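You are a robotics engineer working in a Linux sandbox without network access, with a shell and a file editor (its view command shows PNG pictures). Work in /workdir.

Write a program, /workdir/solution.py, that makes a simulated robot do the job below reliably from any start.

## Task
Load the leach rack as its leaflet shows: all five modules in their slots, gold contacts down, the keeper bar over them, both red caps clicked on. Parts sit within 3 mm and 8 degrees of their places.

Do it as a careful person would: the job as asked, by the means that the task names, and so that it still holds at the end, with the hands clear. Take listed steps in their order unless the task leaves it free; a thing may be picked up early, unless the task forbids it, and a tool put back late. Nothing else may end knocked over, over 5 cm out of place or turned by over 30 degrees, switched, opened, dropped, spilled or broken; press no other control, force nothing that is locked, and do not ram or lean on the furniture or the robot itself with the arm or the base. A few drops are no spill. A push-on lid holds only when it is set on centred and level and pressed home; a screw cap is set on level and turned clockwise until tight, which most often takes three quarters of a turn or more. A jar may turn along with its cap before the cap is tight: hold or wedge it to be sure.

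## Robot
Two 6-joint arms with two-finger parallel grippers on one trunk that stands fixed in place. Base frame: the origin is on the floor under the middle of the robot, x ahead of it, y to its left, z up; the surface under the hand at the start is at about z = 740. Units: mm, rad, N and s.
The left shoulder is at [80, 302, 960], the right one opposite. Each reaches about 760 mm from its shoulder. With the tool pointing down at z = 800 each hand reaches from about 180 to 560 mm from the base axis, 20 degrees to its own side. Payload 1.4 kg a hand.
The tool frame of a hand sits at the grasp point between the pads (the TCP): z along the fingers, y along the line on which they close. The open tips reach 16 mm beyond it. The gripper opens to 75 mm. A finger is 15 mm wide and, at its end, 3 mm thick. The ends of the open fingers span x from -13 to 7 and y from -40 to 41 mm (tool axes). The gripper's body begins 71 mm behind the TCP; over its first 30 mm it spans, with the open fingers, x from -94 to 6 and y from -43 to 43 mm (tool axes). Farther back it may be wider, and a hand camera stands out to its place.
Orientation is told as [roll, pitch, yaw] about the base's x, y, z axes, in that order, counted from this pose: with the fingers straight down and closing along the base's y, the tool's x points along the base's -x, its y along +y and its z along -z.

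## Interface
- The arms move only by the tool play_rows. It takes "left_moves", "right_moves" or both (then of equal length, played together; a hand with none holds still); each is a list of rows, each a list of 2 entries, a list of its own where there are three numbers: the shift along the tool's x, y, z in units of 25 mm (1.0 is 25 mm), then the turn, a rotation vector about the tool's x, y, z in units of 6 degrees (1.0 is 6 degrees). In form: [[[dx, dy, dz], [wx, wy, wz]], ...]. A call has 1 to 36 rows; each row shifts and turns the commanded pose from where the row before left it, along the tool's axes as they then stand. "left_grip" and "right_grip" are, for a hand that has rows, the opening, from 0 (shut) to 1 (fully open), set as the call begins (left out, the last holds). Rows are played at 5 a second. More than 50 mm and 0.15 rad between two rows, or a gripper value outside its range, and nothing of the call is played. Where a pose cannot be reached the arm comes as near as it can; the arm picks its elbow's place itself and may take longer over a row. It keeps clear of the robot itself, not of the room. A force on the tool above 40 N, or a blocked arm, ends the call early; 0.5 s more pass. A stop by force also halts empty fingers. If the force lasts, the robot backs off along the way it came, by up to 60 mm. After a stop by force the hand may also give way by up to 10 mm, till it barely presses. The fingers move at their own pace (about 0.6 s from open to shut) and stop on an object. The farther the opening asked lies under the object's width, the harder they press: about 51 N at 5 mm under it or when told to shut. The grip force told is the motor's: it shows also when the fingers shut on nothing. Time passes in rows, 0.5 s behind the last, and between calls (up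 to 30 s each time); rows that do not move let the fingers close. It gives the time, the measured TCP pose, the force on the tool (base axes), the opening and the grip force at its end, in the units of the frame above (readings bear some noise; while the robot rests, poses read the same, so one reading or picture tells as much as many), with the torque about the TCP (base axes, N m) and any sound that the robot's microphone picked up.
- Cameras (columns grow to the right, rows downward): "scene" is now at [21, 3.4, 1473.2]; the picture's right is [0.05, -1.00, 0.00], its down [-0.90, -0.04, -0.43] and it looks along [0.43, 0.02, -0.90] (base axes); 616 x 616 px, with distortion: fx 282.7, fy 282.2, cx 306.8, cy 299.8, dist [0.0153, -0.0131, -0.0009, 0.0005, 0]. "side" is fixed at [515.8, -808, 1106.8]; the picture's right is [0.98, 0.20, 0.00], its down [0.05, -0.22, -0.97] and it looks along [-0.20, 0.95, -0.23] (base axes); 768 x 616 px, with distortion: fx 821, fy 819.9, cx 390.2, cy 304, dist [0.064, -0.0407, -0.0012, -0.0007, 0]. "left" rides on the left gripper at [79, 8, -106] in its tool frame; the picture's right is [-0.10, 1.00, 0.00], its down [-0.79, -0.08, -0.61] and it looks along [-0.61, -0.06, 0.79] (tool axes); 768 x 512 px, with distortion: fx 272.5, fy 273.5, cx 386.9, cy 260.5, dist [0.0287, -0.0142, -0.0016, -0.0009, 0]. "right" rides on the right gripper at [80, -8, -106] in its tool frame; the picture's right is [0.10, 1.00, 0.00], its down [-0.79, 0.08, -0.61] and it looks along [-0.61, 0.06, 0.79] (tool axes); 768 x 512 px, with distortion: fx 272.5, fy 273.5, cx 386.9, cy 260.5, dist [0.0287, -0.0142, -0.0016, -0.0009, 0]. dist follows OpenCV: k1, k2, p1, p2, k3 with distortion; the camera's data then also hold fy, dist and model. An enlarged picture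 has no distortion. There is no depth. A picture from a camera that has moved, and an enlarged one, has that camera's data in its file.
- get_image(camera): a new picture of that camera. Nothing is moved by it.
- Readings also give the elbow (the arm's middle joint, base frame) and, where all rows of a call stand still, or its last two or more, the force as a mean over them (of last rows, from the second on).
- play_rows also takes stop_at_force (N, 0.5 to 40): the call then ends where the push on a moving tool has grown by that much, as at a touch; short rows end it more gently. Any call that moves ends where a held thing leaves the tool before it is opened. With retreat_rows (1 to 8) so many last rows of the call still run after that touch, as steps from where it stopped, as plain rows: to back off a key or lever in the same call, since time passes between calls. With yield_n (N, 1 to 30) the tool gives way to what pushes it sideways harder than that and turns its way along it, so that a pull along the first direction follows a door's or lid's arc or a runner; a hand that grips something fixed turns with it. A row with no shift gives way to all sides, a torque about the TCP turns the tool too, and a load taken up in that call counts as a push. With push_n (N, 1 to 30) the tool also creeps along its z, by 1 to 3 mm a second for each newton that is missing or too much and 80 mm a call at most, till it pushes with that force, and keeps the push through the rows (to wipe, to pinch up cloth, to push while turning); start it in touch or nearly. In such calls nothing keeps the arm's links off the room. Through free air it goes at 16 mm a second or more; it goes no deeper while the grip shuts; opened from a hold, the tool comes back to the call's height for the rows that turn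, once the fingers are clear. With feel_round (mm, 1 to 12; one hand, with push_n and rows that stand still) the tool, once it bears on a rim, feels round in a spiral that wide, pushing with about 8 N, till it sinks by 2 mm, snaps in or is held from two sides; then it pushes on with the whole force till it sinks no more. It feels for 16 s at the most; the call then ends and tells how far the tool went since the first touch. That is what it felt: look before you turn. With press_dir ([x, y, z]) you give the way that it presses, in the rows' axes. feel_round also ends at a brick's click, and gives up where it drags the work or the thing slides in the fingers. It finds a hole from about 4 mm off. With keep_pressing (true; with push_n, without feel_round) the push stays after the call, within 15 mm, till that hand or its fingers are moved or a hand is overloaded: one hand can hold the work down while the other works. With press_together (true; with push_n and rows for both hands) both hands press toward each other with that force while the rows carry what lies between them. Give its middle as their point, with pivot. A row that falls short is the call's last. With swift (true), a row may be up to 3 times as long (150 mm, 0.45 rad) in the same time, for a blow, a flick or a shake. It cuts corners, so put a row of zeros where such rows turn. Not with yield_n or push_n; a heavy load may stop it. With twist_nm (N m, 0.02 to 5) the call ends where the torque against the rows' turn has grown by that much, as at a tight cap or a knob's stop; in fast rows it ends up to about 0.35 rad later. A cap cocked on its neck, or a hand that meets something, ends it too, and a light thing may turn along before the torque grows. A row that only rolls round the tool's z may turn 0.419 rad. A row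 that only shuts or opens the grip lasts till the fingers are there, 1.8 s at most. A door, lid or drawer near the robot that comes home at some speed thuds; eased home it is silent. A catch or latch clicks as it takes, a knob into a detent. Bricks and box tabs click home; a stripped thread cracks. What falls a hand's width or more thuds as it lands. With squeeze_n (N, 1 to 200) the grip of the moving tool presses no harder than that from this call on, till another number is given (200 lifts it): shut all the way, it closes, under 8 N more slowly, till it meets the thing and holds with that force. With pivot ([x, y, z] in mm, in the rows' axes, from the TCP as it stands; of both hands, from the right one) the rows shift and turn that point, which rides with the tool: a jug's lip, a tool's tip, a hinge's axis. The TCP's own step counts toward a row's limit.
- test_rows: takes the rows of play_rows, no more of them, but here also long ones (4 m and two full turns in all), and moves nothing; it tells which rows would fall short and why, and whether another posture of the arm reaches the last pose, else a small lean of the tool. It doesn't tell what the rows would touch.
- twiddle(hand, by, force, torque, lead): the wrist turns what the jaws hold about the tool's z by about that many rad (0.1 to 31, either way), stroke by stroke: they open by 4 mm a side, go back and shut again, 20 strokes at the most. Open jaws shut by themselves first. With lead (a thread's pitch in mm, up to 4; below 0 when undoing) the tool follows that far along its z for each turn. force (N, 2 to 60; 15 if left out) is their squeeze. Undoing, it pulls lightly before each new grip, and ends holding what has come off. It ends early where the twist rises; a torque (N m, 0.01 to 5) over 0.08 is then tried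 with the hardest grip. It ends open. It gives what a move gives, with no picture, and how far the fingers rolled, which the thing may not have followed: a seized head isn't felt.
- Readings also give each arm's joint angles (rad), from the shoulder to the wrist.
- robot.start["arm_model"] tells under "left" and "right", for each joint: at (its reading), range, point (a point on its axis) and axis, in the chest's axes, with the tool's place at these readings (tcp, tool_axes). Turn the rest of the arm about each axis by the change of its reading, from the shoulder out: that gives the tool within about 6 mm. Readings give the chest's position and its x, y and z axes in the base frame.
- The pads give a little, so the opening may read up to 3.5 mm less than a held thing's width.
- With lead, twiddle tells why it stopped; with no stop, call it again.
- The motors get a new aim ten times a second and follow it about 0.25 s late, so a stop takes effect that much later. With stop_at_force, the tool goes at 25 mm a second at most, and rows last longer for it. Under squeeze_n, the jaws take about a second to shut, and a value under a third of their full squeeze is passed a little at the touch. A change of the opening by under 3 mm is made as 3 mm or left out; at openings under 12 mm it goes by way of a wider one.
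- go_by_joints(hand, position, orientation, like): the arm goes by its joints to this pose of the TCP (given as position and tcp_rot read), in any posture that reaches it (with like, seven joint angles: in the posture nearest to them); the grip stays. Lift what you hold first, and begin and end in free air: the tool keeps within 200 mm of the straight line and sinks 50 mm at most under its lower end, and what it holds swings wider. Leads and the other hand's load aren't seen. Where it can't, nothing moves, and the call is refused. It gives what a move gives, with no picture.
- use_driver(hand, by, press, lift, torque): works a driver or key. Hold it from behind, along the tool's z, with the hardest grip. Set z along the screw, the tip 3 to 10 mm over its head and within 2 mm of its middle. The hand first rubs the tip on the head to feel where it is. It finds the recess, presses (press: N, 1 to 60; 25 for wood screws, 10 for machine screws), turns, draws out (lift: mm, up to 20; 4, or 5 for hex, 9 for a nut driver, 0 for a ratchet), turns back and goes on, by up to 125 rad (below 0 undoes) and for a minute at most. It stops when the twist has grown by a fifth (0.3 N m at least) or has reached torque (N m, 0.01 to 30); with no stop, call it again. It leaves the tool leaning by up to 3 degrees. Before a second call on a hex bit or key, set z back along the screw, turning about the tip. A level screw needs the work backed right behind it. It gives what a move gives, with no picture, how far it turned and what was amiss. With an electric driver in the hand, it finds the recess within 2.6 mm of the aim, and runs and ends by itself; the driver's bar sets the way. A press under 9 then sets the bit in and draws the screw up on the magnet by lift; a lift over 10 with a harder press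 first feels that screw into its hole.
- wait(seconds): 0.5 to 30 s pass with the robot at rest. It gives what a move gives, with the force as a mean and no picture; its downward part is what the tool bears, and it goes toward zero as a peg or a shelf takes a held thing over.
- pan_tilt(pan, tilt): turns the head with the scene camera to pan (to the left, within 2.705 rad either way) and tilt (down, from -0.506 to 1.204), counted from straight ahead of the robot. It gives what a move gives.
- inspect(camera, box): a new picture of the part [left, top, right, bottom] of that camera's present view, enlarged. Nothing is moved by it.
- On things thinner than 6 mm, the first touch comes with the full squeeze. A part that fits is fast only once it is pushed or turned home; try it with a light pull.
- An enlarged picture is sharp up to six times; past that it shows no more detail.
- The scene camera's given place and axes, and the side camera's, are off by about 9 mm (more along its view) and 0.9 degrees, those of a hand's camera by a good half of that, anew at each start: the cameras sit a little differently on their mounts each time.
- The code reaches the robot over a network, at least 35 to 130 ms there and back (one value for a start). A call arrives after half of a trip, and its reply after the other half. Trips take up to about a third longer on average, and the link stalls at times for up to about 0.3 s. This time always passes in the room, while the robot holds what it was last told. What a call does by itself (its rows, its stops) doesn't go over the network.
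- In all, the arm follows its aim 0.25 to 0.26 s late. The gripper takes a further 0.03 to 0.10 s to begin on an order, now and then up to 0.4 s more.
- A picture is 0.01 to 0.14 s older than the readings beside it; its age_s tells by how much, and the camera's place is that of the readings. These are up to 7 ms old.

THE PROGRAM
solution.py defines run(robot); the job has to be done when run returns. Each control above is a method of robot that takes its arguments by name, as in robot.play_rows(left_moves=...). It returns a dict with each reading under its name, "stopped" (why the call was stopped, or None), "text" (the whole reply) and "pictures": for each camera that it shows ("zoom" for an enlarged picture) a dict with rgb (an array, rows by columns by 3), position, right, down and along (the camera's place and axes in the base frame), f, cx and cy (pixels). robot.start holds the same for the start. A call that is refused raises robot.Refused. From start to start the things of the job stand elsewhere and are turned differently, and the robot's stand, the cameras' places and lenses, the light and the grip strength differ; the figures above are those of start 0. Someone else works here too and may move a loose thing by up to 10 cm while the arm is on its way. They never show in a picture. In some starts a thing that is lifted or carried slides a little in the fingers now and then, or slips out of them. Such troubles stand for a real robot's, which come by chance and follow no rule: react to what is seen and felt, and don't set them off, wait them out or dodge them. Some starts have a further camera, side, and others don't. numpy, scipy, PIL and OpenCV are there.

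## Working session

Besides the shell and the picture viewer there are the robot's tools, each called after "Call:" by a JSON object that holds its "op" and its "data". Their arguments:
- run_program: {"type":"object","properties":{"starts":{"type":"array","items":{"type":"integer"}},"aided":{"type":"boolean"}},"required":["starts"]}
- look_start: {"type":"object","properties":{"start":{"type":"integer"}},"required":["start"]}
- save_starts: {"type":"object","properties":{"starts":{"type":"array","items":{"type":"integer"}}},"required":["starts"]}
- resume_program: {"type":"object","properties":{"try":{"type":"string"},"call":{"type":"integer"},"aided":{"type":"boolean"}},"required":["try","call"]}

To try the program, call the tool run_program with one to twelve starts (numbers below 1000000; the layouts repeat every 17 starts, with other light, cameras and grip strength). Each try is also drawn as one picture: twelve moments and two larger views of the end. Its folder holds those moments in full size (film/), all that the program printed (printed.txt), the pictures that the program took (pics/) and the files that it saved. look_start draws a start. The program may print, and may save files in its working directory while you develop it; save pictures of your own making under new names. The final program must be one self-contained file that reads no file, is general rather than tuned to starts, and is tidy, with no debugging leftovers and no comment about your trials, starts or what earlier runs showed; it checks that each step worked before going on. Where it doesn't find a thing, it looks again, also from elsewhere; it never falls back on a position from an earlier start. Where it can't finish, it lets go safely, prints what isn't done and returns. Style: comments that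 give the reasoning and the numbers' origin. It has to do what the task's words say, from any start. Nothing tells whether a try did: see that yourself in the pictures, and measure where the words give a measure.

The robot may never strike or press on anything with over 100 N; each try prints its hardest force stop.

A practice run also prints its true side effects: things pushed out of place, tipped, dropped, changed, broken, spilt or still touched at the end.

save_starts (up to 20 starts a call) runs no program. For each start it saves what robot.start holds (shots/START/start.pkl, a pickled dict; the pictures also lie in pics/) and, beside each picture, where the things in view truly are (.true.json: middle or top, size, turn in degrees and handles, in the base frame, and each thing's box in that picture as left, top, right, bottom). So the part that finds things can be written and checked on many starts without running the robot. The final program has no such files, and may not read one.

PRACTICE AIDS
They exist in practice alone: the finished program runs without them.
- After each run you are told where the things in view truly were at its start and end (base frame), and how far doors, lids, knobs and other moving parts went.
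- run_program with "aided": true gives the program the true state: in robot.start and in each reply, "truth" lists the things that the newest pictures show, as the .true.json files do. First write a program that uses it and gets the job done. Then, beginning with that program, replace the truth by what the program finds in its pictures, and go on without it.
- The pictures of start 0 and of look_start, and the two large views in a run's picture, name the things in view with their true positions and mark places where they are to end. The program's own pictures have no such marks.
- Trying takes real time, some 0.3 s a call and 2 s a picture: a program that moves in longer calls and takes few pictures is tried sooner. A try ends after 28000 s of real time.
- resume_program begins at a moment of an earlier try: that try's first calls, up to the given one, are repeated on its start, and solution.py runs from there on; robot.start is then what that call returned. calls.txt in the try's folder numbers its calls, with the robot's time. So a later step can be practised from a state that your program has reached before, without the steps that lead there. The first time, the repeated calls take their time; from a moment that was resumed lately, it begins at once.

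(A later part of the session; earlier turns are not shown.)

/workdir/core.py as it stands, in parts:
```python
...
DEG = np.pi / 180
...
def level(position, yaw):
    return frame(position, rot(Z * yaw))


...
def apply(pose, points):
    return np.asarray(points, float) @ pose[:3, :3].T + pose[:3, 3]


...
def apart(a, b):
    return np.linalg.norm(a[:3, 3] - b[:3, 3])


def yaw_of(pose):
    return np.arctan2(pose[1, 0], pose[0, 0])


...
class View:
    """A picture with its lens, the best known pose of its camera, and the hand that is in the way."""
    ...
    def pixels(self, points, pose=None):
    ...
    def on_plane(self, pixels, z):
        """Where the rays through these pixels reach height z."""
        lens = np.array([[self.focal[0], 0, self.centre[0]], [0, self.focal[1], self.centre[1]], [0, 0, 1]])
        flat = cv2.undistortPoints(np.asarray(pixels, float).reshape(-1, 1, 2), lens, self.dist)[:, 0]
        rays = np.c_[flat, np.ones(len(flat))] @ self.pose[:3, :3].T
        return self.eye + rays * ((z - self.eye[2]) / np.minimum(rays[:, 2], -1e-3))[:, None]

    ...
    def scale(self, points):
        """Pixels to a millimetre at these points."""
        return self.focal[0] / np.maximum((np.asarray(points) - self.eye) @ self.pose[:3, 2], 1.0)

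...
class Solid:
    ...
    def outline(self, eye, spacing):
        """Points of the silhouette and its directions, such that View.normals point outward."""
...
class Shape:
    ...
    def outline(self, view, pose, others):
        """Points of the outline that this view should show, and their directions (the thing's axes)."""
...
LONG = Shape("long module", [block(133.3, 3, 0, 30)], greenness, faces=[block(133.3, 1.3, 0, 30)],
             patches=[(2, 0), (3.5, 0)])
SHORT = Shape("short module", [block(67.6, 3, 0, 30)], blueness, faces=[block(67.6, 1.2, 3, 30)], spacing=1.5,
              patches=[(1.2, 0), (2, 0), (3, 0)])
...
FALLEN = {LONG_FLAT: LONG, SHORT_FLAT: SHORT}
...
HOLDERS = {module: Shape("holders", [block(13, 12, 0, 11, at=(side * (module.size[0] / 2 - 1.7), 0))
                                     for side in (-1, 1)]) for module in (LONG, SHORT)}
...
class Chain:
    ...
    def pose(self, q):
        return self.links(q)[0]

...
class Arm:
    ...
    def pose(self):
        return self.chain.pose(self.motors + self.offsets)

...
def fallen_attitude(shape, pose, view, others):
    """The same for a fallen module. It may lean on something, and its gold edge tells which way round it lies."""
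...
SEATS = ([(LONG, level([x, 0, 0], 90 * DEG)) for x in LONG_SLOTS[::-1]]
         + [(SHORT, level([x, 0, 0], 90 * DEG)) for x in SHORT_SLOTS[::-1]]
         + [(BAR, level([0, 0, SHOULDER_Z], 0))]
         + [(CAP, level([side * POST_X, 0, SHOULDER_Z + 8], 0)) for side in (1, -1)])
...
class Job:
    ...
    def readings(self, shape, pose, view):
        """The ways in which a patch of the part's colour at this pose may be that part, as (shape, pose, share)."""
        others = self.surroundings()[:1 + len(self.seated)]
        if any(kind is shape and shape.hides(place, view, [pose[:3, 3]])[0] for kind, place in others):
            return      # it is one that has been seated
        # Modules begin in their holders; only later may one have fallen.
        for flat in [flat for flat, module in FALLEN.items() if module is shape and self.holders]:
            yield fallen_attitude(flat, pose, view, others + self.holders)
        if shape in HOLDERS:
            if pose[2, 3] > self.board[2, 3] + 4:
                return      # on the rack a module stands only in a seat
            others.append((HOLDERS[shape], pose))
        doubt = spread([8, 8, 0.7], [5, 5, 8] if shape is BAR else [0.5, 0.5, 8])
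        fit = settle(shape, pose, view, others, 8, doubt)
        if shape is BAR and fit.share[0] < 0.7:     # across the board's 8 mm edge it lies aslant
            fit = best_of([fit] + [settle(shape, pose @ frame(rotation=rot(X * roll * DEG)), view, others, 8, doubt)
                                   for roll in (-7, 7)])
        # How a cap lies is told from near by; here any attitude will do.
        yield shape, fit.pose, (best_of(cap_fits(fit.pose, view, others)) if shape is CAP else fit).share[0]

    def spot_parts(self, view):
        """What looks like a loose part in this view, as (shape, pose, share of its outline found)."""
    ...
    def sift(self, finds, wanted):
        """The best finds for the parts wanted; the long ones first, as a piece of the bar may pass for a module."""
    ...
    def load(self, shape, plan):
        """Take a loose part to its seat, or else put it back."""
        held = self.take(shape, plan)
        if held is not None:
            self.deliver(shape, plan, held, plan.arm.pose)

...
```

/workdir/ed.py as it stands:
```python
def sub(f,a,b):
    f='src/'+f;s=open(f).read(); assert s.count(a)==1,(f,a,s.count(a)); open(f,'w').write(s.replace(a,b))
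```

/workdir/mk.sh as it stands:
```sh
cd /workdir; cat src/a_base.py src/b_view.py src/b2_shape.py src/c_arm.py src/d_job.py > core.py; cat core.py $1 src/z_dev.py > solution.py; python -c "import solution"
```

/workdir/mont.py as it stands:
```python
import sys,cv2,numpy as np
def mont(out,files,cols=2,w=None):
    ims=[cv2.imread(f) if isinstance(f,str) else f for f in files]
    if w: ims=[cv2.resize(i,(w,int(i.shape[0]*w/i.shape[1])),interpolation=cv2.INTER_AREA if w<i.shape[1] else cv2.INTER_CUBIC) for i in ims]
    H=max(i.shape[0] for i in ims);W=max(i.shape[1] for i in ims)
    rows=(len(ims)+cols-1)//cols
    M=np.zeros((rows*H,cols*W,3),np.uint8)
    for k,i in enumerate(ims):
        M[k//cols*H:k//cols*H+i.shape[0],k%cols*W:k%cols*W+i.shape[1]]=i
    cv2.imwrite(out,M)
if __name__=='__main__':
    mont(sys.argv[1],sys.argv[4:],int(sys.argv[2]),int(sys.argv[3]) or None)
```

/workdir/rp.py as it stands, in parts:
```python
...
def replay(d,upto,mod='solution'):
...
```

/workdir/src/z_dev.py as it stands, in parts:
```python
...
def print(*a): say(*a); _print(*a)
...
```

```bash
cd /workdir && cat src/a_base.py src/b_view.py
```

```text
"""Load the leach rack in the leaflet's order: three long modules, two short ones, the keeper bar, two caps.

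The arms' readings are off by millimetres and degrees, and a slot leaves about one millimetre, so
all is done by sight. Models of the parts are fitted to the edges in the pictures. Looks at the
rack first tie arms and cameras together. Then each part is found by its colour, measured from
near by, gripped, held over its seat until the cameras agree that it is in line, and let down.
After each step the scene camera counts what sits in the rack, and the first empty seat is next.

Lengths are in mm and angles in rad, unless they are multiplied by DEG.
"""
import collections
import contextlib
import functools
import itertools
import re

import cv2
import numpy as np
from scipy.optimize import least_squares
from scipy.spatial import ConvexHull
from scipy.spatial.transform import Rotation

DEG = np.pi / 180
X, Y, Z = np.eye(3)


class Trouble(Exception):
    """A step that cannot be finished; the text says what is amiss."""


# ---------------------------------------------------------------- poses (4 x 4, mm)

def rot(vector):
    return cv2.Rodrigues(np.asarray(vector, float))[0]


def rotvec(matrix):
    return Rotation.from_matrix(matrix).as_rotvec()


def frame(position=(0, 0, 0), rotation=None):
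    pose = np.eye(4)
    pose[:3, 3] = position
    if rotation is not None:
        pose[:3, :3] = rotation
    return pose


def level(position, yaw):
    return frame(position, rot(Z * yaw))


def inverse(pose):
    return frame(-pose[:3, :3].T @ pose[:3, 3], pose[:3, :3].T)


def apply(pose, points):
    return np.asarray(points, float) @ pose[:3, :3].T + pose[:3, 3]


def shifted(pose, shift):
    return frame(shift) @ pose


def nudged(pose, step):
    """The pose after a shift step[:3] and a turn step[3:] in its own axes."""
    return pose @ frame(step[:3], rot(step[3:]))


def gap(a, b):
    """The step that takes pose a to pose b."""
    step = inverse(a) @ b
    return np.r_[step[:3, 3], rotvec(step[:3, :3])]


def apart(a, b):
    return np.linalg.norm(a[:3, 3] - b[:3, 3])


def yaw_of(pose):
    return np.arctan2(pose[1, 0], pose[0, 0])


def unit(vectors):
    return vectors / np.linalg.norm(vectors, axis=-1, keepdims=True)


def pointing_down(yaw, lean):
    """Tool axes; a lean below zero tips the wrist toward the hand camera's side."""
    return rot(Z * yaw) @ np.diag([-1.0, 1.0, -1.0]) @ rot(Y * lean)


# ---------------------------------------------------------------- pictures

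def given_pose(picture):
    axes = np.array([picture["right"], picture["down"], picture["along"]]).T
    return frame(picture["position"], Rotation.from_matrix(axes).as_matrix())


class View:
    """A picture with its lens, the best known pose of its camera, and the hand that is in the way."""

    def __init__(self, picture, pose, hiding=()):
        self.hiding = list(hiding)
        self.rgb = picture["rgb"].astype(np.float32)
        self.size = np.array(self.rgb.shape[1::-1])
        self.focal = np.array([picture["f"], picture.get("fy", picture["f"])], float)
        self.centre = np.array([picture["cx"], picture["cy"]], float)
        self.dist = np.array(picture.get("dist", np.zeros(5)), float)
        self.pose = pose
        self.tints = {}

    def tinted(self, tint):
        if tint not in self.tints:
            self.tints[tint] = tint(cv2.GaussianBlur(self.rgb, (0, 0), 0.8)).astype(np.float32)
        return self.tints[tint]

    @property
    def eye(self):
        return self.pose[:3, 3]

    def pixels(self, points, pose=None):
        pose = self.pose if pose is None else pose
        local = (np.asarray(points, float) - pose[:3, 3]) @ pose[:3, :3]
        depth = np.maximum(local[..., 2], 1.0)
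        x, y = local[..., 0] / depth, local[..., 1] / depth
        k1, k2, p1, p2, k3 = self.dist
        r = np.minimum(x * x + y * y, 3.5)      # the lens model holds only inside the picture
        radial = 1 + r * (k1 + r * (k2 + r * k3))
        bent = np.stack([x * radial + 2 * p1 * x * y + p2 * (r + 2 * x * x),
                         y * radial + 2 * p2 * x * y + p1 * (r + 2 * y * y)], -1)
        return bent * self.focal + self.centre

    def on_plane(self, pixels, z):
        """Where the rays through these pixels reach height z."""
        lens = np.array([[self.focal[0], 0, self.centre[0]], [0, self.focal[1], self.centre[1]], [0, 0, 1]])
        flat = cv2.undistortPoints(np.asarray(pixels, float).reshape(-1, 1, 2), lens, self.dist)[:, 0]
        rays = np.c_[flat, np.ones(len(flat))] @ self.pose[:3, :3].T
        return self.eye + rays * ((z - self.eye[2]) / np.minimum(rays[:, 2], -1e-3))[:, None]

    def inside(self, pixels, margin=2):
        return np.all((pixels > margin) & (pixels < self.size - 1 - margin), axis=-1)

    def scale(self, points):
        """Pixels to a millimetre at these points."""
        return self.focal[0] / np.maximum((np.asarray(points) - self.eye) @ self.pose[:3, 2], 1.0)

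    def normals(self, points, directions, pose=None):
        """Pixels of points on edges, and the edges' normals in the picture."""
        pixels = self.pixels(points, pose)
        along = unit(self.pixels(points + 0.1 * directions, pose) - pixels + 1e-12)
        return pixels, np.c_[along[:, 1], -along[:, 0]]


def sample(image, pixels):
    flat = pixels.reshape(-1, 2).astype(np.float32)
    padded = np.vstack([flat, np.zeros((1000 - len(flat) % 1000, 2), np.float32)])     # remap wants a grid
    values = cv2.remap(image, padded.reshape(-1, 1000, 2), None, cv2.INTER_LINEAR,
                       borderMode=cv2.BORDER_REPLICATE)
    return values.reshape((-1,) + image.shape[2:])[:len(flat)].reshape(pixels.shape[:-1] + image.shape[2:])


def steepest_rise(image, pixels, normals, reach):
    """Along each normal, the place where the image rises most, and by how much in a pixel."""
    steps = np.arange(-reach - 0.5, reach + 0.51, 0.5)
    profile = sample(image, pixels[:, None] + normals[:, None] * steps[:, None])
    rise = profile[:, 2:] - profile[:, :-2]
    best = np.clip(rise.argmax(1), 1, rise.shape[1] - 2)
    before, peak, after = (rise[np.arange(len(rise)), best + k] for k in (-1, 0, 1))
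    between = np.clip(0.5 * (before - after) / np.minimum(before - 2 * peak + after, -1e-6), -1, 1)
    return pixels + normals * (steps[1:-1][best] + 0.5 * between)[:, None], peak


# ---------------------------------------------------------------- hand camera against its fingers

# The hand cameras as designed (tool frame); the true mounts differ by some millimetres.
MOUNTS = {"left": frame([79.66, 7.98, -106.26], rot([-0.4968, -0.5475, 1.60134])),
          "right": frame([79.47, -7.68, -106.93], rot([-0.53363, -0.4838, 1.41516]))}

# Edges of the fingers that the hand camera sees, measured in its pictures: both ends as
# (x, distance from the pad's face, z), the finger that has the edge (0 both, 1 the plain one,
# 2 the one with the toothed rail), the side on which the background lies, and the sample count.
FINGER_EDGES = [((7.0, 2.84, 14.03), (7.06, 6.57, -7.21), 0, 1, 8),
                ((7.27, 7.13, -12.03), (7.32, 20.02, -42.99), 0, 1, 14),
                ((1.07, 0.24, 15.53), (-5.1, 0.15, 14.71), 0, -1, 3),
                ((-7.96, -0.12, 10.96), (-35.25, 1.25, -19.78), 0, -1, 12),
                ((3.01, 24.68, -62.82), (-24.01, 24.38, -62.97), 1, 1, 10),
                ((5.96, 24.19, -57.98), (5.75, 24.36, -66.98), 2, 1, 4),
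                ((1.98, 25.31, -69.63), (-15.04, 25.3, -69.62), 2, 1, 6),
                ((7.89, -27.0, -64.73), (7.74, -17.0, -64.63), 2, 1, 5),
                ((6.39, 0.62, 15.26), (4.39, 0.02, 15.26), 0, -1, 1)]
FULL_OPENING = 75.0


def find_mount(side, views):
    """The hand camera's pose in the tool frame, from the outline of the open fingers."""
    points, directions = [], []
    for (start, end, owner, sense, count), finger in itertools.product(FINGER_EDGES, (-1, 1)):
        if owner in (0, 1 if (finger < 0) == (side == "left") else 2):
            line = np.linspace(start, end, 2 * count + 1)[1::2]
            points.append((line + Y * FULL_OPENING / 2) * [1, finger, 1])
            directions += [unit(np.subtract(end, start) * [1, finger, 1]) * sense * finger] * count
    points, directions = np.vstack(points), np.array(directions)

    # Over several pictures the background averages out, while the dark fingers stay.
    view = views[0]
    mean = np.mean([each.rgb for each in views], axis=0)
    grey = cv2.cvtColor(mean, cv2.COLOR_RGB2GRAY)
    soft = cv2.GaussianBlur(np.log(grey + 15), (0, 0), 2.5)
    slope = np.dstack([cv2.Sobel(soft, -1, 1, 0), cv2.Sobel(soft, -1, 0, 1)]) / 8
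    shifts = np.array(list(itertools.product(np.arange(-18, 18.1, 1.5), repeat=3)))
    normals = view.normals(points, directions, MOUNTS[side])[1]
    tried = view.pixels(points - shifts[:, None], MOUNTS[side])
    score = np.clip((sample(slope, tried) * normals).sum(-1), -0.02, 0.05).mean(1)
    score -= 0.03 * sample(np.log(grey + 15) + mean.std(-1) / 8, tried - 4 * normals).mean(1)

    def mount(x):
        return frame(MOUNTS[side][:3, 3] + x[:3], rot(x[3:]) @ MOUNTS[side][:3, :3])

    x = np.r_[shifts[score.argmax()], 0, 0, 0]
    grey = cv2.GaussianBlur(grey, (0, 0), 0.7)
    for reach in (8, 6, 4, 2.5):
        pixels, normals = view.normals(points, directions, mount(x))
        edges, rise = steepest_rise(grey, pixels, normals, reach)

        def misfit(x):
            across = ((view.pixels(points, mount(x)) - edges) * normals).sum(1)
            return np.r_[across[rise > 4] / (reach / 8), x[:3] / 6, x[3:] / 0.005]

        x = least_squares(misfit, x, loss="cauchy").x
    return mount(x)
```

```bash
cd /workdir && cat src/b2_shape.py
```

```text
# ---------------------------------------------------------------- shapes, and fitting them to pictures

class Solid:
    """A convex body, given by its corners."""

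    def __init__(self, corners):
        self.corners = np.asarray(corners, float)
        hull = ConvexHull(self.corners)
        self.planes = np.unique(hull.equations.round(6), axis=0)
        self.edges = []
        for face, (simplex, neighbours) in enumerate(zip(hull.simplices, hull.neighbors)):
            for k, other in enumerate(neighbours):
                normals = hull.equations[[face, other], :3]
                if other > face and normals[0] @ normals[1] < 0.9999:
                    self.edges.append((*self.corners[np.delete(simplex, k)], normals))
        self.wire = np.vstack([self.corners] + [spaced(a, b, 5) for a, b, _ in self.edges])

    def outline(self, eye, spacing):
        """Points of the silhouette and its directions, such that View.normals point outward."""
        points, directions = [], []
        for a, b, normals in self.edges:
            facing = normals @ (eye - a)
            if facing[0] * facing[1] < 0:
                line = spaced(a, b, spacing)
                points.append(line)
                directions += [unit(b - a) * np.sign(np.cross(b - a, a - eye) @ normals.sum(0))] * len(line)
        return np.vstack(points), np.array(directions)

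    def blocks(self, eye, points, margin, depth=1.0):
        """Whether the body, grown by margin, lies on the rays from the eye to depth times as far as the points."""
        room = margin - self.planes[:, :3] @ eye - self.planes[:, 3]
        rate = (points - eye) @ self.planes[:, :3].T + 1e-9
        enters = np.where(rate < 0, room / rate, 0).max(1)
        leaves = np.where(rate > 0, room / rate, depth).min(1)
        return (enters > 0) & (enters < np.minimum(leaves, depth))

    def distance(self, points):
        """A lower bound of the points' least distance from the body; below zero inside."""
        return (points @ self.planes[:, :3].T + self.planes[:, 3]).max(1).min()


def spaced(a, b, spacing):
    count = int(np.linalg.norm(b - a) / spacing) + 1
    return np.linspace(a, b, 2 * count + 1)[1::2]


def rim(length, width, radius, z=0.0, at=(0, 0)):
    """Corners of a rounded rectangle, counterclockwise."""
    corners = []
    for k, (sx, sy) in enumerate([(1, 1), (-1, 1), (-1, -1), (1, -1)]):
        for angle in (k + np.linspace(0, 1, 6 if radius else 1)) * np.pi / 2:
            corners.append([at[0] + sx * (length / 2 - radius) + radius * np.cos(angle),
                            at[1] + sy * (width / 2 - radius) + radius * np.sin(angle), z])
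    corners = np.array(corners)
    return corners[np.linalg.norm(corners - np.roll(corners, 1, 0), axis=1) > 1e-6]


def block(length, width, low, high, radius=0.0, at=(0, 0)):
    return Solid(np.vstack([rim(length, width, radius, z, at) for z in (low, high)]))


def rod(width, low, high, at=(0, 0)):
    return block(width, width, low, high, width / 2, at)


def curve(corners, spacing):
    """Points and directions along a closed line on a face that looks up; outward if counterclockwise."""
    legs = [(spaced(a, b, spacing), unit(a - b)) for a, b in zip(corners, np.roll(corners, -1, 0))]
    return np.vstack([line for line, _ in legs]), np.vstack([[way] * len(line) for line, way in legs])


class Shape:
    """A thing's bodies, and what tells it from its surroundings in a picture.

    tint makes an image that is higher on the thing than beside it. The thing is fitted by the
    silhouette of its faces (all bodies unless told) and by the closed curves on its top, sampled
    every spacing mm. It is looked for among patches of that image, each kind given by its level
    and least width. ways is the number of turns about z in which it looks the same.
    """

    def __init__(self, name, solids, tint=None, faces=None, curves=(), spacing=2.5, patches=(), ways=2):
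        self.name, self.solids, self.tint, self.curves = name, solids, tint, curves
        self.spacing, self.patches, self.ways, self.round = spacing, patches, ways, ways > 2
        self.faces = solids if faces is None else faces
        self.corners = np.vstack([solid.corners for solid in solids])
        self.wire = np.vstack([solid.wire for solid in solids])
        self.size = np.ptp(self.corners, axis=0)

    def outline(self, view, pose, others):
        """Points of the outline that this view should show, and their directions (the thing's axes)."""
        eye = apply(inverse(pose), view.eye)
        pieces = []
        for face in self.faces:
            points, directions = face.outline(eye, self.spacing)
            free = np.ones(len(points), bool)
            for other in self.faces:
                if other is not face:
                    free &= ~other.blocks(eye, points, 0.5, depth=3)
            pieces.append((points[free], directions[free]))
        for points, directions in self.curves:
            free = np.ones(len(points), bool)
            for solid in self.solids:
                free &= ~solid.blocks(eye, points + Z * 0.7, 0.5)
            pieces.append((points[free], directions[free]))
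        points, directions = (np.vstack(part) for part in zip(*pieces))
        world = apply(pose, points)
        free = view.inside(view.pixels(world), 4)
        for shape, place in [*others, *view.hiding]:
            free &= ~shape.hides(place, view, world)
        return points[free], directions[free]

    def hides(self, pose, view, points):
        eye, points = apply(inverse(pose), view.eye), apply(inverse(pose), points)
        return np.any([solid.blocks(eye, points, 0.6) for solid in self.solids], axis=0)


def clearance(a, pose_a, b, pose_b):
    """About the least distance between two shapes."""
    a_in_b = inverse(pose_b) @ pose_a
    wire_a, wire_b = apply(a_in_b, a.wire), apply(inverse(a_in_b), b.wire)
    return min([solid.distance(wire_a) for solid in b.solids] + [solid.distance(wire_b) for solid in a.solids])


def search(shape, pose, view, others, steps, blur):
    """Of the poses these steps away, the one whose outline lies best on edges in the view."""
    points, directions = shape.outline(view, pose, others)
    if len(points) < 8:
        return pose
    points, directions = points[::len(points) // 120 + 1], directions[::len(points) // 120 + 1]
    blur = max(blur * view.scale(pose[:3, 3]), 1.0)
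    soft = cv2.GaussianBlur(view.tinted(shape.tint), (0, 0), blur)
    normals = view.normals(apply(pose, points), directions @ pose[:3, :3].T)[1]
    moved = Rotation.from_rotvec(steps[:, 3:]).as_matrix() @ points.T + steps[:, :3, None]
    pixels = view.pixels(apply(pose, moved.transpose(0, 2, 1)))
    drop = sample(soft, pixels - normals * blur) - sample(soft, pixels + normals * blur)
    # The root counts many faint edges for more than a few strong ones.
    return nudged(pose, steps[(np.sign(drop) * np.sqrt(np.abs(drop))).mean(1).argmax()])


def grid(**spans):
    """All steps with x, y, z, roll, pitch or yaw = (limit, pitch of the grid)."""
    axes = [np.arange(-round(spans[name][0] / spans[name][1]), round(spans[name][0] / spans[name][1]) + 1)
            * spans[name][1] if name in spans else [0.0] for name in ("x", "y", "z", "roll", "pitch", "yaw")]
    return np.stack(np.meshgrid(*axes, indexing="ij"), -1).reshape(-1, 6)


def spread(shift, turn):
    """Standard deviations of a pose along (mm) and about (degrees) its own axes."""
    return np.r_[np.broadcast_to(shift, 3), np.broadcast_to(turn, 3) * DEG]


class Fit:
    """A shape's pose from its edges in some views, held to the prior where they tell nothing.

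    share is the part of the expected outline that was found in each view.
    """

    def __init__(self, shape, prior, prior_doubt, views, others=(), start=None, reaches=(3.0, 1.5, 0.8)):
        self.pose = prior if start is None else start
        for reach in reaches:
            edges = [self.edges(shape, view, others, reach) for view in views]
            for _ in range(4):
                information = np.diag(prior_doubt ** -2.0)
                pull = information @ gap(self.pose, prior)
                self.share = []
                for view, (points, found, normals, strong) in zip(views, edges):
                    world = apply(self.pose, points)
                    pixels, scale = view.pixels(world), view.scale(world)
                    off = ((found - pixels) * normals).sum(1) / scale
                    rates = np.stack([((view.pixels(world + 0.01 * axis) - pixels) * normals).sum(1)
                                      for axis in self.pose[:3, :3].T], 1) / (0.01 * scale[:, None])
                    rows = np.c_[rates, np.cross(points, rates)]
                    noise = np.hypot(0.15, 0.4 / scale)
                    # Neighbouring points err alike, so a view counts as a dozen readings at most.
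                    weight = strong / (1 + (off / np.maximum(noise, reach / 3)) ** 2) ** 2
                    weight *= min(1, 12 / max(len(points), 1)) / noise ** 2
                    # Sheen and shadow shrink or swell a whole outline by some 0.3 mm; that part of
                    # the misfit is taken out, lest it be read as distance.
                    swell = weight / (weight.sum() + 0.3 ** -2)
                    rows, off = rows - swell @ rows, off - swell @ off
                    information += rows.T @ (rows * weight[:, None])
                    pull += rows.T @ (weight * off)
                    self.share.append(np.sum(strong & (np.abs(off) < np.hypot(0.5, 1.7 / scale)))
                                      / max(len(points), 12))
                self.pose = nudged(self.pose, np.linalg.solve(information, pull))

    def edges(self, shape, view, others, reach):
        points, directions = shape.outline(view, self.pose, others)
        pixels, normals = view.normals(apply(self.pose, points), directions @ self.pose[:3, :3].T)
        if not len(points):
            return points, pixels, normals, np.zeros(0, bool)
        image = view.tinted(shape.tint)
        scale = view.scale(self.pose[:3, 3])
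        found, _ = steepest_rise(-image, pixels, normals, max(reach * scale, 2.0))
        across = normals * max(0.5 * scale, 1.5)
        drop = sample(image, found - across) - sample(image, found + across)
        return points, found, normals, drop > 1


# Tints are scaled so that a drop of 1 across an edge is well above the grain.
def brightness(rgb):
    grey = rgb.mean(-1)
    return grey / (0.08 * np.percentile(grey, 90))


def darkness(rgb):
    return -brightness(rgb)


def greenness(rgb):
    return (rgb[..., 1] - rgb[..., 2]) / (rgb.mean(-1) + 25) / 0.07


def blueness(rgb):
    return (rgb[..., 2] - rgb[..., 1]) / (rgb.mean(-1) + 25) / 0.06


def redness(rgb):
    return (rgb[..., 0] - rgb[..., 1]) / (rgb.mean(-1) + 25) / 0.15


# The kit's sizes in mm, measured in the cameras' pictures. Each part's frame has its origin in
# the middle of its underside and x along its length.
PLATE_Z = 756.0     # the top at about 740, plus the board and the rack's plate of 8 mm each
HOLES = [(x, y) for x in (-33, -11, 11, 33) for y in (-48, -16, 16, 48)]
POST_X, SHOULDER_Z, PIN_TIP_Z, SOCKET_Z = 68.0, 31.0, 48.5, 14.0
LONG_SLOTS, SHORT_SLOTS = (-44, 0, 44), (-22, 22)

RACK = Shape("rack",
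             [block(156, 152, -8, 0, 8)]
             + [block(12, 13, 0, SOCKET_Z, at=(x, side * y))
                for slots, y in ((LONG_SLOTS, 65), (SHORT_SLOTS, 32)) for x in slots for side in (-1, 1)]
             + [rod(width, 0, top, (side * POST_X, 0))
                for width, top in ((12, SHOULDER_Z), (6, PIN_TIP_Z)) for side in (-1, 1)],
             brightness, faces=[],
             curves=[curve(rim(156, 152, 8), 4)]
             + [curve(rim(8, 8, 4, at=hole)[::-2], 4) for hole in HOLES],
             patches=[(8, 20), (10, 20)])
LONG = Shape("long module", [block(133.3, 3, 0, 30)], greenness, faces=[block(133.3, 1.3, 0, 30)],
             patches=[(2, 0), (3.5, 0)])
SHORT = Shape("short module", [block(67.6, 3, 0, 30)], blueness, faces=[block(67.6, 1.2, 3, 30)], spacing=1.5,
              patches=[(1.2, 0), (2, 0), (3, 0)])
BAR = Shape("keeper bar", [block(156, 22, 0, 8, 4), block(50, 12, 8, 28, 2)], blueness,
            curves=[curve(rim(7, 7, 3.5, 8, (side * POST_X, 0))[::-1], 2) for side in (-1, 1)],
            patches=[(3, 9), (5, 9), (9, 9)])
CAP = Shape("cap", [Solid(np.vstack([rim(width, width, width / 2, z)
                                     for width, z in ((14.6, 0), (15.6, 1), (15.6, 15), (14, 16))]))],
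            redness, spacing=1.5, patches=[(3, 6)], ways=12)
# A cap that has fallen over: on its side with the hole toward -x, or with the hole up.
CAP_MIDDLE = Z * 7.9
CAP_ON_SIDE, CAP_HOLE_UP = (
    Shape("cap", [Solid(apply(frame(CAP_MIDDLE, rot(Y * turn * DEG)), CAP.corners - CAP_MIDDLE))],
          redness, spacing=1.5, ways=ways) for turn, ways in ((90, 1), (180, 12)))
# A module that has fallen flat, its contacts toward -y. UPRIGHT is its usual frame within this one.
UPRIGHT = frame([0, -15, 1.5], rot(-X * 90 * DEG))
LONG_FLAT, SHORT_FLAT = (
    Shape(module.name, [Solid(apply(UPRIGHT, module.corners))], module.tint, spacing=module.spacing,
          faces=[Solid(apply(UPRIGHT, module.faces[0].corners))], patches=module.patches, ways=1)
    for module in (LONG, SHORT))
FALLEN = {LONG_FLAT: LONG, SHORT_FLAT: SHORT}
BOARD = Shape("board", [block(270, 540, -8, 0)], darkness, faces=[], curves=[curve(rim(270, 540, 0), 8)])
STAND = Shape("robot's stand", [block(270, 900, 700, 875, at=(35, 0))])     # in the base frame
TABLE = Shape("table", [block(700, 900, -16, -8)])      # in the board's frame, as is the next
# Where things that are not part of the job may be: clothes beside the board, the leaflet's slope behind it.
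MARGINS = Shape("margins", [block(500, 200, -8, 45, at=(0, side * 390)) for side in (-1, 1)]
                + [Solid([[x, y, z] for x, z in ((185, 45), (330, 45), (330, 265)) for y in (-250, 250)])])
HOLDERS = {module: Shape("holders", [block(13, 12, 0, 11, at=(side * (module.size[0] / 2 - 1.7), 0))
                                     for side in (-1, 1)]) for module in (LONG, SHORT)}


@functools.lru_cache(None)
def gripper(opening):
    """Fingers, body, wrist and camera in the tool frame (see FINGER_EDGES and the robot's data)."""
    camera = apply(frame([79, 0, -106], rot(-Y * 38 * DEG)), block(32, 46, -30, 5).corners)
    solids = [block(100, 86, -110, -71, at=(-44, 0)), rod(70, -200, -110, (-44, 0)),
              Solid(camera), block(70, 20, -135, -100, at=(30, 0))]
    # A finger's sections from its end up: z, x of its back, thickness.
    sections = [(15.5, -6, 2.8), (-9, -26, 6.8), (-43, -58, 20), (-71, -84, 25)]
    for finger, piece in itertools.product((-1, 1), (sections[:2], sections[1:])):
        solids.append(Solid([[x, finger * (opening / 2 + y), z] for z, back, thick in piece
                             for x, y in ((7, 0), (7, thick), (back, 0), (back, thick / 2))]))
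    return Shape("gripper", solids)
```

View /workdir/v/a.png

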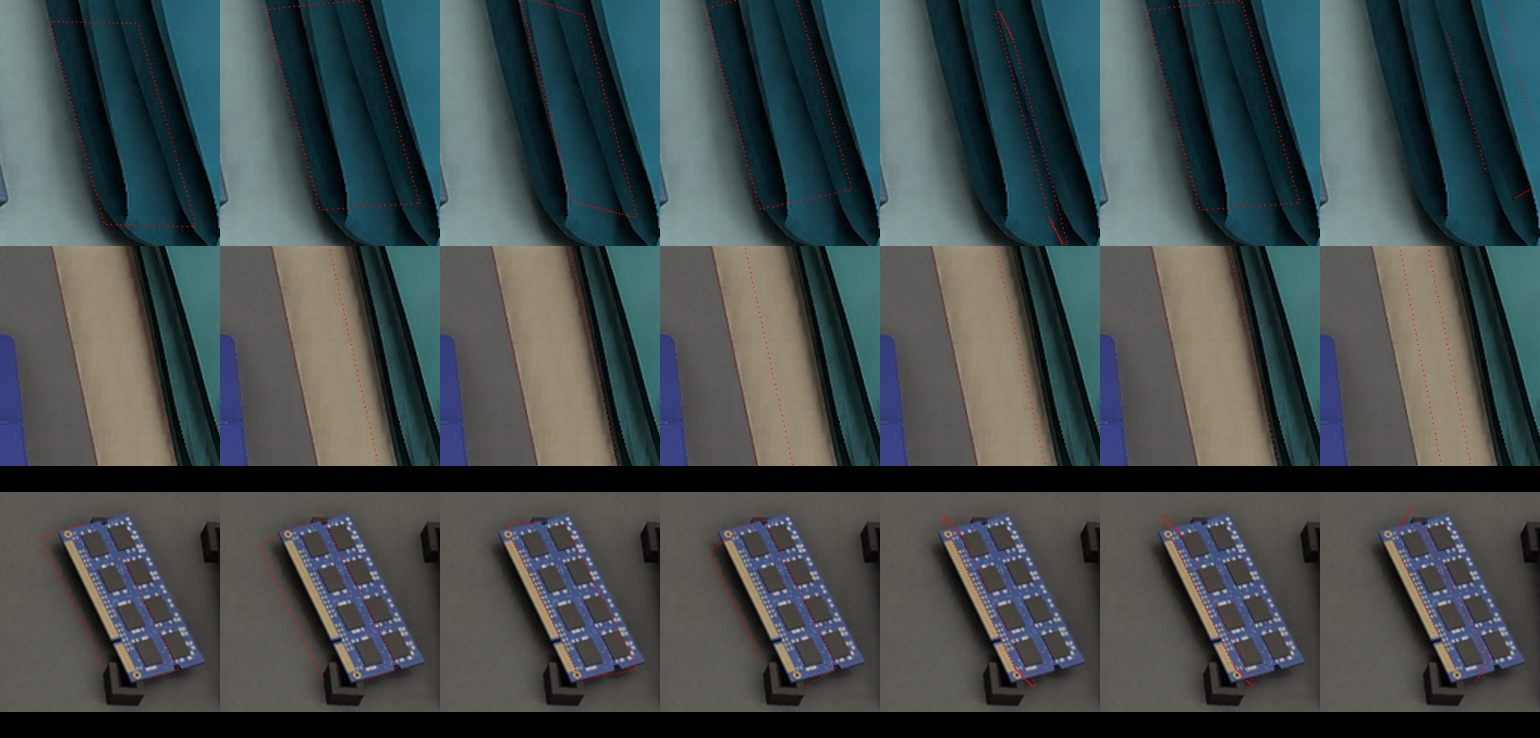

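```bash
cd /workdir && cat t44.py t41.py rp.py dr.py src/z_dev.py; ls runs | tail -40; ls runs/040_925 | head
```

```text
# roll hypotheses in the head pictures after drops
import sys,glob,pickle,numpy as np,cv2
import core;from core import *
core.say=lambda *a:0
from mont import mont
ims=[]
for a in sys.argv[1:]:
    d,call=a.split(':');d='runs/'+d.replace('_','_start');call=int(call)
    P=pickle.load(open(d+'/log.pkl','rb'));L=P['calls']
    N=[n for n in P['notes'] if n['tag']=='fit' and n['call']==call and 'module' in n['shape']]
    for n in N: print(a,n['shape'][:5],round(n['share'][0],2),len(n['points'][0]),'prior',n['prior'][:3,3].round(),round(np.arcsin(n['prior'][2,1])/DEG),round(yaw_of(n['prior'])/DEG),'->',n['pose'][:3,3].round(),round(np.arcsin(n['pose'][2,1])/DEG),round(np.arcsin(n['pose'][2,0])/DEG),round(yaw_of(n['pose'])/DEG))
    v=View(L[call-1][2]['pictures']['zoom'],N[0]['views'][-1][1])
    for n in N[:7]:
        c=v.pixels(n['pose'][:3,3]) if n is N[0] else c
        im=cv2.resize(v.rgb[:,:,::-1].astype(np.uint8),None,fx=3,fy=3,interpolation=cv2.INTER_CUBIC)
        for p in v.pixels(apply(n['pose'],n['points'][-1])): cv2.circle(im,tuple(int(x) for x in (p*3+1)),1,(0,0,255),-1)
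        x,y=(c*3).astype(int);x=max(x,220);y=max(y,220);ims.append(im[y-220:y+220,x-220:x+220])
mont('v/a.png',ims,7,220)
from rp import *
import time,sys
for a in sys.argv[1:]:
    d,n=a.split(':');d='runs/'+d.replace('_','_start');n=int(n)
    t=time.time();J,S,L=replay(d,n)
    k=max(i for i,l in enumerate(S.SAID) if l.startswith('DROP'))
    print(d,'\n'.join(l[:150] for l in S.SAID[k:] if l.startswith(('plan_h','TROUBLE','short','long')) or 'spot' in l and 'module' in l and float(l.split()[5])>.7),time.time()-t)
# replay a try's replies to rebuild the Job's state: J,S,L=replay(dir, upto)
import pickle,importlib,os,numpy as np
class Stop(BaseException): pass
def replay(d,upto,mod='solution'):
    S=importlib.import_module(mod);P=pickle.load(open(d+'/log.pkl','rb'));L=P['calls']
    class R:
        start=P['start'];n=0
        class Refused(Exception): pass
        def __getattr__(s,name):
            def f(**kw):
                if s.n>=upto or s.n>=len(L): raise Stop
                if L[s.n][0]!=name: print('diverged at',s.n,name,L[s.n][0]);raise Stop
                s.n+=1;return L[s.n-1][2]
            return f
    S._Rec.log.clear();S.SAID.clear()
    if hasattr(S,'DROPS'): S.DROPS.clear()
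    J=S.Job(S._Rec(R()))
    try: J.work()
    except Stop: pass
    return J,S,L
# summary of the drop experiments of a run
import sys,glob,re
for d in sorted(glob.glob('runs/%03d_*'%int(sys.argv[1]))):
    if len(sys.argv)>2 and not any(d.endswith('t'+s) for s in sys.argv[2:]): continue
    print('==',d[5:]);on=False;seen=set()
    for l in open(d+'/said.txt'):
        l=l.rstrip()
        if l.startswith('DROP'): on=True
        if not on or l.startswith(('Trying','  hover','   measure','  check','  down','survey','place_rack')) or 'dropped' in l: continue
        if l.startswith('      spot'):
            w=l.split()
            if 'True' not in l or float(w[5])<.5: continue
        k=re.sub(r'[-\d.]+','',l)
        if l.startswith(('TROUBLE','plan_h','      spot')) and (k,round(sum(map(float,re.findall(r'-?\d+\.\d',l)))/8)) in seen: continue
        seen.add((k,round(sum(map(float,re.findall(r'-?\d+\.\d',l)))/8)))
        if l.startswith(('      spot','     slid','tion.py','    ~','  File','    job','    self','    if','Sys','        ')): continue
        print(re.sub(r' +',' ',l)[:130])

# ---- dev logging
import pickle as _pk, traceback as _tb
np.set_printoptions(suppress=True, precision=3, linewidth=170)
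NOTES = []
LIMIT = globals().get('LIMIT', [1300])
SAID = []
def say(*a): SAID.append(' '.join(map(str, a)))
_print = print
def print(*a): say(*a); _print(*a)
def dg(v): return '[' + ' '.join('%.1f' % a for a in np.r_[v[:3], v[3:] / DEG]) + ']'
def note(tag, **kw):
    if 'view' in kw: kw['pose'] = kw.pop('view').pose; kw['pic'] = list(_Rec.log[-1][2]['pictures'].values())[0]
    NOTES.append(dict(tag=tag, call=len(_Rec.log), **kw))
class _Rec:
    log = []
    def __init__(s, r): s._r = r; s.start = r.start; s.Refused = r.Refused; s.truth = r.start.get('truth')
    def __getattr__(s, n):
        f = getattr(s._r, n)
        def g(**kw):
            if len(_Rec.log) >= LIMIT[0]: raise SystemError('call limit')
            r = f(**kw); _Rec.log.append((n, kw, dict(r)))
            if len(_Rec.log) > 650: _Rec.log[-1][2].pop('pictures', None)
            if r.get('truth'): s.truth = r['truth']
            if r.get('stopped'): print('  [stopped]', len(_Rec.log), n, r['stopped'])
            for l in r.get('text', '').splitlines():
                if l.startswith('heard'): (say if 'snap' in l else print)('  [%d %s]' % (len(_Rec.log), l))
            return r
        return g
_fit = Fit.__init__
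def _logged(self, shape, prior, prior_doubt, views, others=(), start=None, **kw):
    _fit(self, shape, prior, prior_doubt, views, others, start, **kw)
    NOTES.append(dict(tag='fit', call=len(_Rec.log), shape=shape.name, prior=prior, start=start, prior_doubt=prior_doubt, pose=self.pose, share=self.share,
                      views=[(v.call, v.pose.copy()) for v in views], points=[shape.outline(v, self.pose, others)[0] for v in views]))
Fit.__init__ = _logged
_ap = Arm.approach
def _approach(self, goal, *a, **kw):
    lag = {k: v.copy() for k, v in self.lag.items()}
    _ap(self, goal, *a, **kw)
    NOTES.append(dict(tag='approach', call=len(_Rec.log), side=self.side, end=self.wanted.copy(), aim=self.aim.copy(), motors=self.motors.copy(), sides=self.sides.copy(), lag=lag, offsets=self.offsets.copy(),
                      J=self.chain.jacobian(self.wanted + self.offsets)[1], lead=self.line(self.wanted, Z * 30, 1)[0] - self.wanted))
Arm.approach = _approach
_view = View.__init__
def _v(self, *a): _view(self, *a); self.call = len(_Rec.log)
View.__init__ = _v
np.set_printoptions(legacy='1.25')
_run = run
def run(robot):
    try: _run(_Rec(robot))
    except SystemError as e: print('END', e)
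    except Exception: print(_tb.format_exc()[-330:])
    open('said.txt', 'w').write('\n'.join(SAID) + '\n')
    _pk.dump(dict(start=robot.start, calls=_Rec.log, notes=NOTES), open('log.pkl', 'wb'))
035_start811
036_start812
036_start813
036_start814
036_start815
036_start816
036_start817
036_start818
036_start819
036_start824
036_start827
036_start829
036_start830
037_start901
037_start903
037_start905
038_start905
038_start910
038_start911
038_start912
038_start913
038_start914
038_start915
038_start916
039_start905
039_start911
039_start913
039_start915
039_start917
039_start918
039_start919
039_start920
040_start915
040_start920
040_start921
040_start922
040_start923
040_start924
040_start925
040_start926ls: cannot access 'runs/040_925': No such file or directory
```

```bash
cd /workdir && cp -r src src_040 && python - <<'E'
from ed import sub
sub('d_job.py','''            yield fallen_attitude(flat, pose, view, others + self.holders)
''','''            middle = view.on_plane(view.pixels(apply(pose, Z * 15)), pose[2, 3])[0]
            yield fallen_attitude(flat, level(middle, yaw_of(pose)), view, others + self.holders)
''')
E
sh mk.sh e_drop.py
grep -n "DROP" runs/040_*/said.txt runs/039_*/said.txt | cut -c1-90
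cat > t45.py <<'E'
# replay up to the first survey after each drop with the OLD build, then spot parts there with the NEW build
import sys,glob,pickle,re,importlib,numpy as np,cv2
from rp import replay
from mont import mont
import core;from core import *
core.say=lambda *a:0
out=[]
for d in sorted(glob.glob('runs/040_*')):
    said=open(d+'/said.txt').read().splitlines()
    for i,l in enumerate(said):
        if l.startswith('DROP'):
            calls=sorted({int(m.split()[1]) for m in said[i:next((j for j in range(i,len(said)) if said[j].startswith('survey')),len(said))] if m.startswith('      spot')})
            if not calls: continue
            J,S,L=replay(d,calls[0]-1,'old040')
            P=pickle.load(open(d+'/log.pkl','rb'))
            vs=[]
            for c in calls[:3]:
                N=[n for n in P['notes'] if n['tag']=='fit' and n['call']==c]
                vs.append((c,L[c-1][2]['pictures']['zoom'],N[0]['views'][-1][1]))
            nm=lambda s:[k for k in dir(S) if getattr(S,k) is s and k.isupper()]
            out.append(dict(d=d,drop=l,vs=vs,rack=J.rack,board=J.board,seated=len(J.seated),holders=[(s is S.HOLDERS[S.LONG],p) for s,p in J.holders]))
            print(d,l,calls,len(J.seated),flush=True)
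pickle.dump(out,open('drops.pkl','wb'))
E
cat src_040/a_base.py src_040/b_view.py src_040/b2_shape.py src_040/c_arm.py src_040/d_job.py e_drop.py src_040/z_dev.py > old040.py
timeout 550 python t45.py
```

```text
runs/040_start915/said.txt:40:DROP 82 long module 7 27
runs/040_start915/said.txt:83:DROP 139 short module 8 19
runs/040_start920/said.txt:17:DROP 47 long module 8 25
runs/040_start920/said.txt:94:DROP 148 short module 9 18
runs/040_start921/said.txt:33:DROP 70 long module 4 18
runs/040_start921/said.txt:75:DROP 124 short module 9 19
runs/040_start922/said.txt:31:DROP 71 long module 6 19
runs/040_start922/said.txt:159:DROP 222 short module 9 19
runs/040_start923/said.txt:44:DROP 88 long module 5 18
runs/040_start923/said.txt:80:DROP 130 short module 10 19
runs/040_start924/said.txt:31:DROP 66 long module 4 26
runs/040_start924/said.txt:105:DROP 150 short module 4 19
runs/040_start925/said.txt:27:DROP 65 long module 6 26
runs/040_start925/said.txt:160:DROP 192 short module 6 19
runs/040_start926/said.txt:16:DROP 46 long module 8 20
runs/040_start926/said.txt:71:DROP 121 short module 5 25
runs/039_start905/said.txt:16:DROP 45 long module 10 21
runs/039_start905/said.txt:126:DROP 180 short module 8 19
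runs/039_start911/said.txt:18:DROP 46 long module 4 25
runs/039_start911/said.txt:86:DROP 129 short module 6 20
runs/039_start913/said.txt:40:DROP 89 long module 10 17
runs/039_start913/said.txt:68:DROP 124 short module 5 25
runs/039_start915/said.txt:48:DROP 98 long module 7 27
runs/039_start915/said.txt:114:DROP 172 short module 8 19
runs/039_start917/said.txt:33:DROP 76 long module 9 18
runs/039_start917/said.txt:82:DROP 148 short module 4 19
runs/039_start918/said.txt:16:DROP 44 long module 10 20
runs/039_start918/said.txt:94:DROP 153 short module 8 19
runs/039_start919/said.txt:39:DROP 85 long module 5 18
runs/039_start919/said.txt:74:DROP 130 short module 10 19
runs/039_start920/said.txt:17:DROP 48 long module 8 25
runs/039_start920/said.txt:114:DROP 181 short module 9 18
Trying again: dropped.
runs/040_start915 DROP 82 long module 7 27 [86, 87, 88] 2
Trying again: dropped.
Trying again: dropped.
runs/040_start915 DROP 139 short module 8 19 [143, 145] 4
Trying again: dropped.
runs/040_start920 DROP 47 long module 8 25 [51, 52, 53] 0
Trying again: dropped.
Trying again: dropped.
runs/040_start920 DROP 148 short module 9 18 [152, 154] 4
Trying again: dropped.
runs/040_start921 DROP 70 long module 4 18 [74, 75, 76] 1
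Trying again: dropped.
Trying again: dropped.
runs/040_start921 DROP 124 short module 9 19 [128, 130] 3
Trying again: dropped.
runs/040_start922 DROP 71 long module 6 19 [75, 76, 77] 1
Trying again: dropped.
Trying again: the long module is not where it was.
Trying again: dropped.
runs/040_start922 DROP 222 short module 9 19 [226, 228] 4
Trying again: dropped.
runs/040_start923 DROP 88 long module 5 18 [92, 93, 94] 2
Trying again: dropped.
Trying again: dropped.
runs/040_start923 DROP 130 short module 10 19 [134, 136] 3
Trying again: dropped.
runs/040_start924 DROP 66 long module 4 26 [70, 71, 72] 1
Trying again: dropped.
Trying again: dropped.
runs/040_start924 DROP 150 short module 4 19 [154, 156] 3
Trying again: dropped.
runs/040_start925 DROP 65 long module 6 26 [69, 70, 71] 1
Trying again: dropped.
Trying again: dropped.
runs/040_start925 DROP 192 short module 6 19 [196, 198] 3
Trying again: dropped.
runs/040_start926 DROP 46 long module 8 20 [50, 51, 52, 54] 0
Trying again: dropped.
Trying again: dropped.
runs/040_start926 DROP 121 short module 5 25 [125, 127, 129] 3
```

```bash
cd /workdir && cat > t46.py <<'E'
import sys,pickle,numpy as np,cv2,types
import core;from core import *
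from mont import mont
core.say=lambda *a:0
D=pickle.load(open('drops.pkl','rb'));ims=[]
for e in D:
    J=Job.__new__(Job);J.rack=e['rack'];J.board=e['board'];J.seated=SEATS[:e['seated']];J.loose=[];J.vacant=[]
    J.holders=[(HOLDERS[LONG if l else SHORT],p) for l,p in e['holders']]
    finds=[];src={}
    for c,pic,pose in e['vs']:
        v=View(pic,pose)
        for f in J.spot_parts(v): finds.append(f);src[id(f[1])]=v
    kept=J.sift(finds,[k for k,_ in SEATS[e['seated']:]])
    print(e['d'][-3:],e['drop'][5:20])
    for s,p in kept:
        if 'module' not in s.name: continue
        home=s in HOLDERS and any(apart(p,h)<7 for _,h in J.holders)
        if home: continue
        riv=[(int(a in FALLEN),round(c,2)) for a,b,c in finds if a.name==s.name and apart(b,p)<30]
        print('   ',s.name,s in FALLEN,p[:3,3].round(),'roll',round(np.arcsin(p[2,1])/DEG),round(np.arcsin(p[2,0])/DEG),riv)
        v=src[id(p)]
        im=cv2.resize(v.rgb[:,:,::-1].astype(np.uint8),None,fx=2,fy=2,interpolation=cv2.INTER_CUBIC)
        for q in v.pixels(apply(p,s.outline(v,p,[])[0])): cv2.circle(im,tuple(int(x) for x in (q*2+.5)),1,(0,0,255),-1)
        x,y=(v.pixels(p[:3,3])*2).astype(int);r=int(s.size[0]*v.scale(p[:3,3])*1.2);im=cv2.copyMakeBorder(im,r,r,r,r,0)
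        im=cv2.resize(im[y:y+2*r,x:x+2*r],(300,300),interpolation=cv2.INTER_AREA);cv2.putText(im,e['d'][-3:]+' %d'%(s in FALLEN),(4,20),0,.6,(0,255,255),2);ims.append(im)
mont('v/a.png',ims,6,250)
E
time python t46.py
```

```text
Traceback (most recent call last):
  File "/workdir/t46.py", line 12, in <module>
    for f in J.spot_parts(v): finds.append(f);src[id(f[1])]=v
             ~~~~~~~~~~~~^^^
  File "/workdir/core.py", line 1136, in spot_parts
    if shape.name != CAP.name: say('      spot', len(_Rec.log), shape.name, shape in FALLEN, round(share, 2), pose[:3, 3].round(), round(yaw_of(pose) / DEG), 'roll', round(np.arcsin(pose[2, 1]) / DEG), round(np.arcsin(pose[2, 0]) / DEG))
                                                     ^^^^
NameError: name '_Rec' is not defined

real	0m0.924s
user	0m0.812s
sys	0m0.168s
```

```bash
cd /workdir && sed -i 's/^core.say=lambda \*a:0/core.say=lambda *a:0;core._Rec=types.SimpleNamespace(log=[])/' t46.py && time python t46.py
```

```text
915 82 long module 
    long module False [438.  70. 748.] roll 0 0 [(0, np.float64(1.0))]
915 139 short modul
    short module True [ 480. -235.  749.] roll -2 -1 [(1, np.float64(0.99)), (0, np.float64(0.77)), (1, np.float64(0.99)), (0, np.float64(0.76))]
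920 47 long module 
    long module False [443.  64. 748.] roll 0 0 [(0, np.float64(0.98)), (0, np.float64(0.95))]
920 148 short modul
    short module True [ 452. -147.  753.] roll -10 -4 [(1, np.float64(0.98)), (1, np.float64(0.98)), (0, np.float64(0.58))]
921 70 long module 
921 124 short modul
    short module False [622. -54. 749.] roll 0 0 [(1, np.float64(0.64)), (0, np.float64(0.76)), (0, np.float64(0.89))]
922 71 long module 
    long module True [452. 192. 750.] roll 6 1 [(1, np.float64(0.98))]
922 222 short modul
    short module True [ 469. -131.  754.] roll 2 -10 [(1, np.float64(0.95)), (0, np.float64(0.7)), (0, np.float64(0.61))]
923 88 long module 
923 130 short modul
    short module True [ 636. -155.  746.] roll 8 -5 [(1, np.float64(0.98)), (1, np.float64(0.98))]
924 66 long module 
    long module True [397.  99. 755.] roll -30 0 [(1, np.float64(1.0)), (0, np.float64(0.64))]
924 150 short modul
925 65 long module 
    long module True [389.  76. 750.] roll 14 1 [(1, np.float64(0.99))]
925 192 short modul
    short module True [ 436. -215.  747.] roll -2 -2 [(1, np.float64(0.96)), (1, np.float64(0.96))]
926 46 long module 
    long module False [461. 185. 747.] roll 0 0 [(1, np.float64(0.75)), (0, np.float64(1.0)), (1, np.float64(0.74)), (0, np.float64(1.0))]
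926 121 short modul
real	0m41.257s
user	0m37.732s
sys	0m4.919s
```

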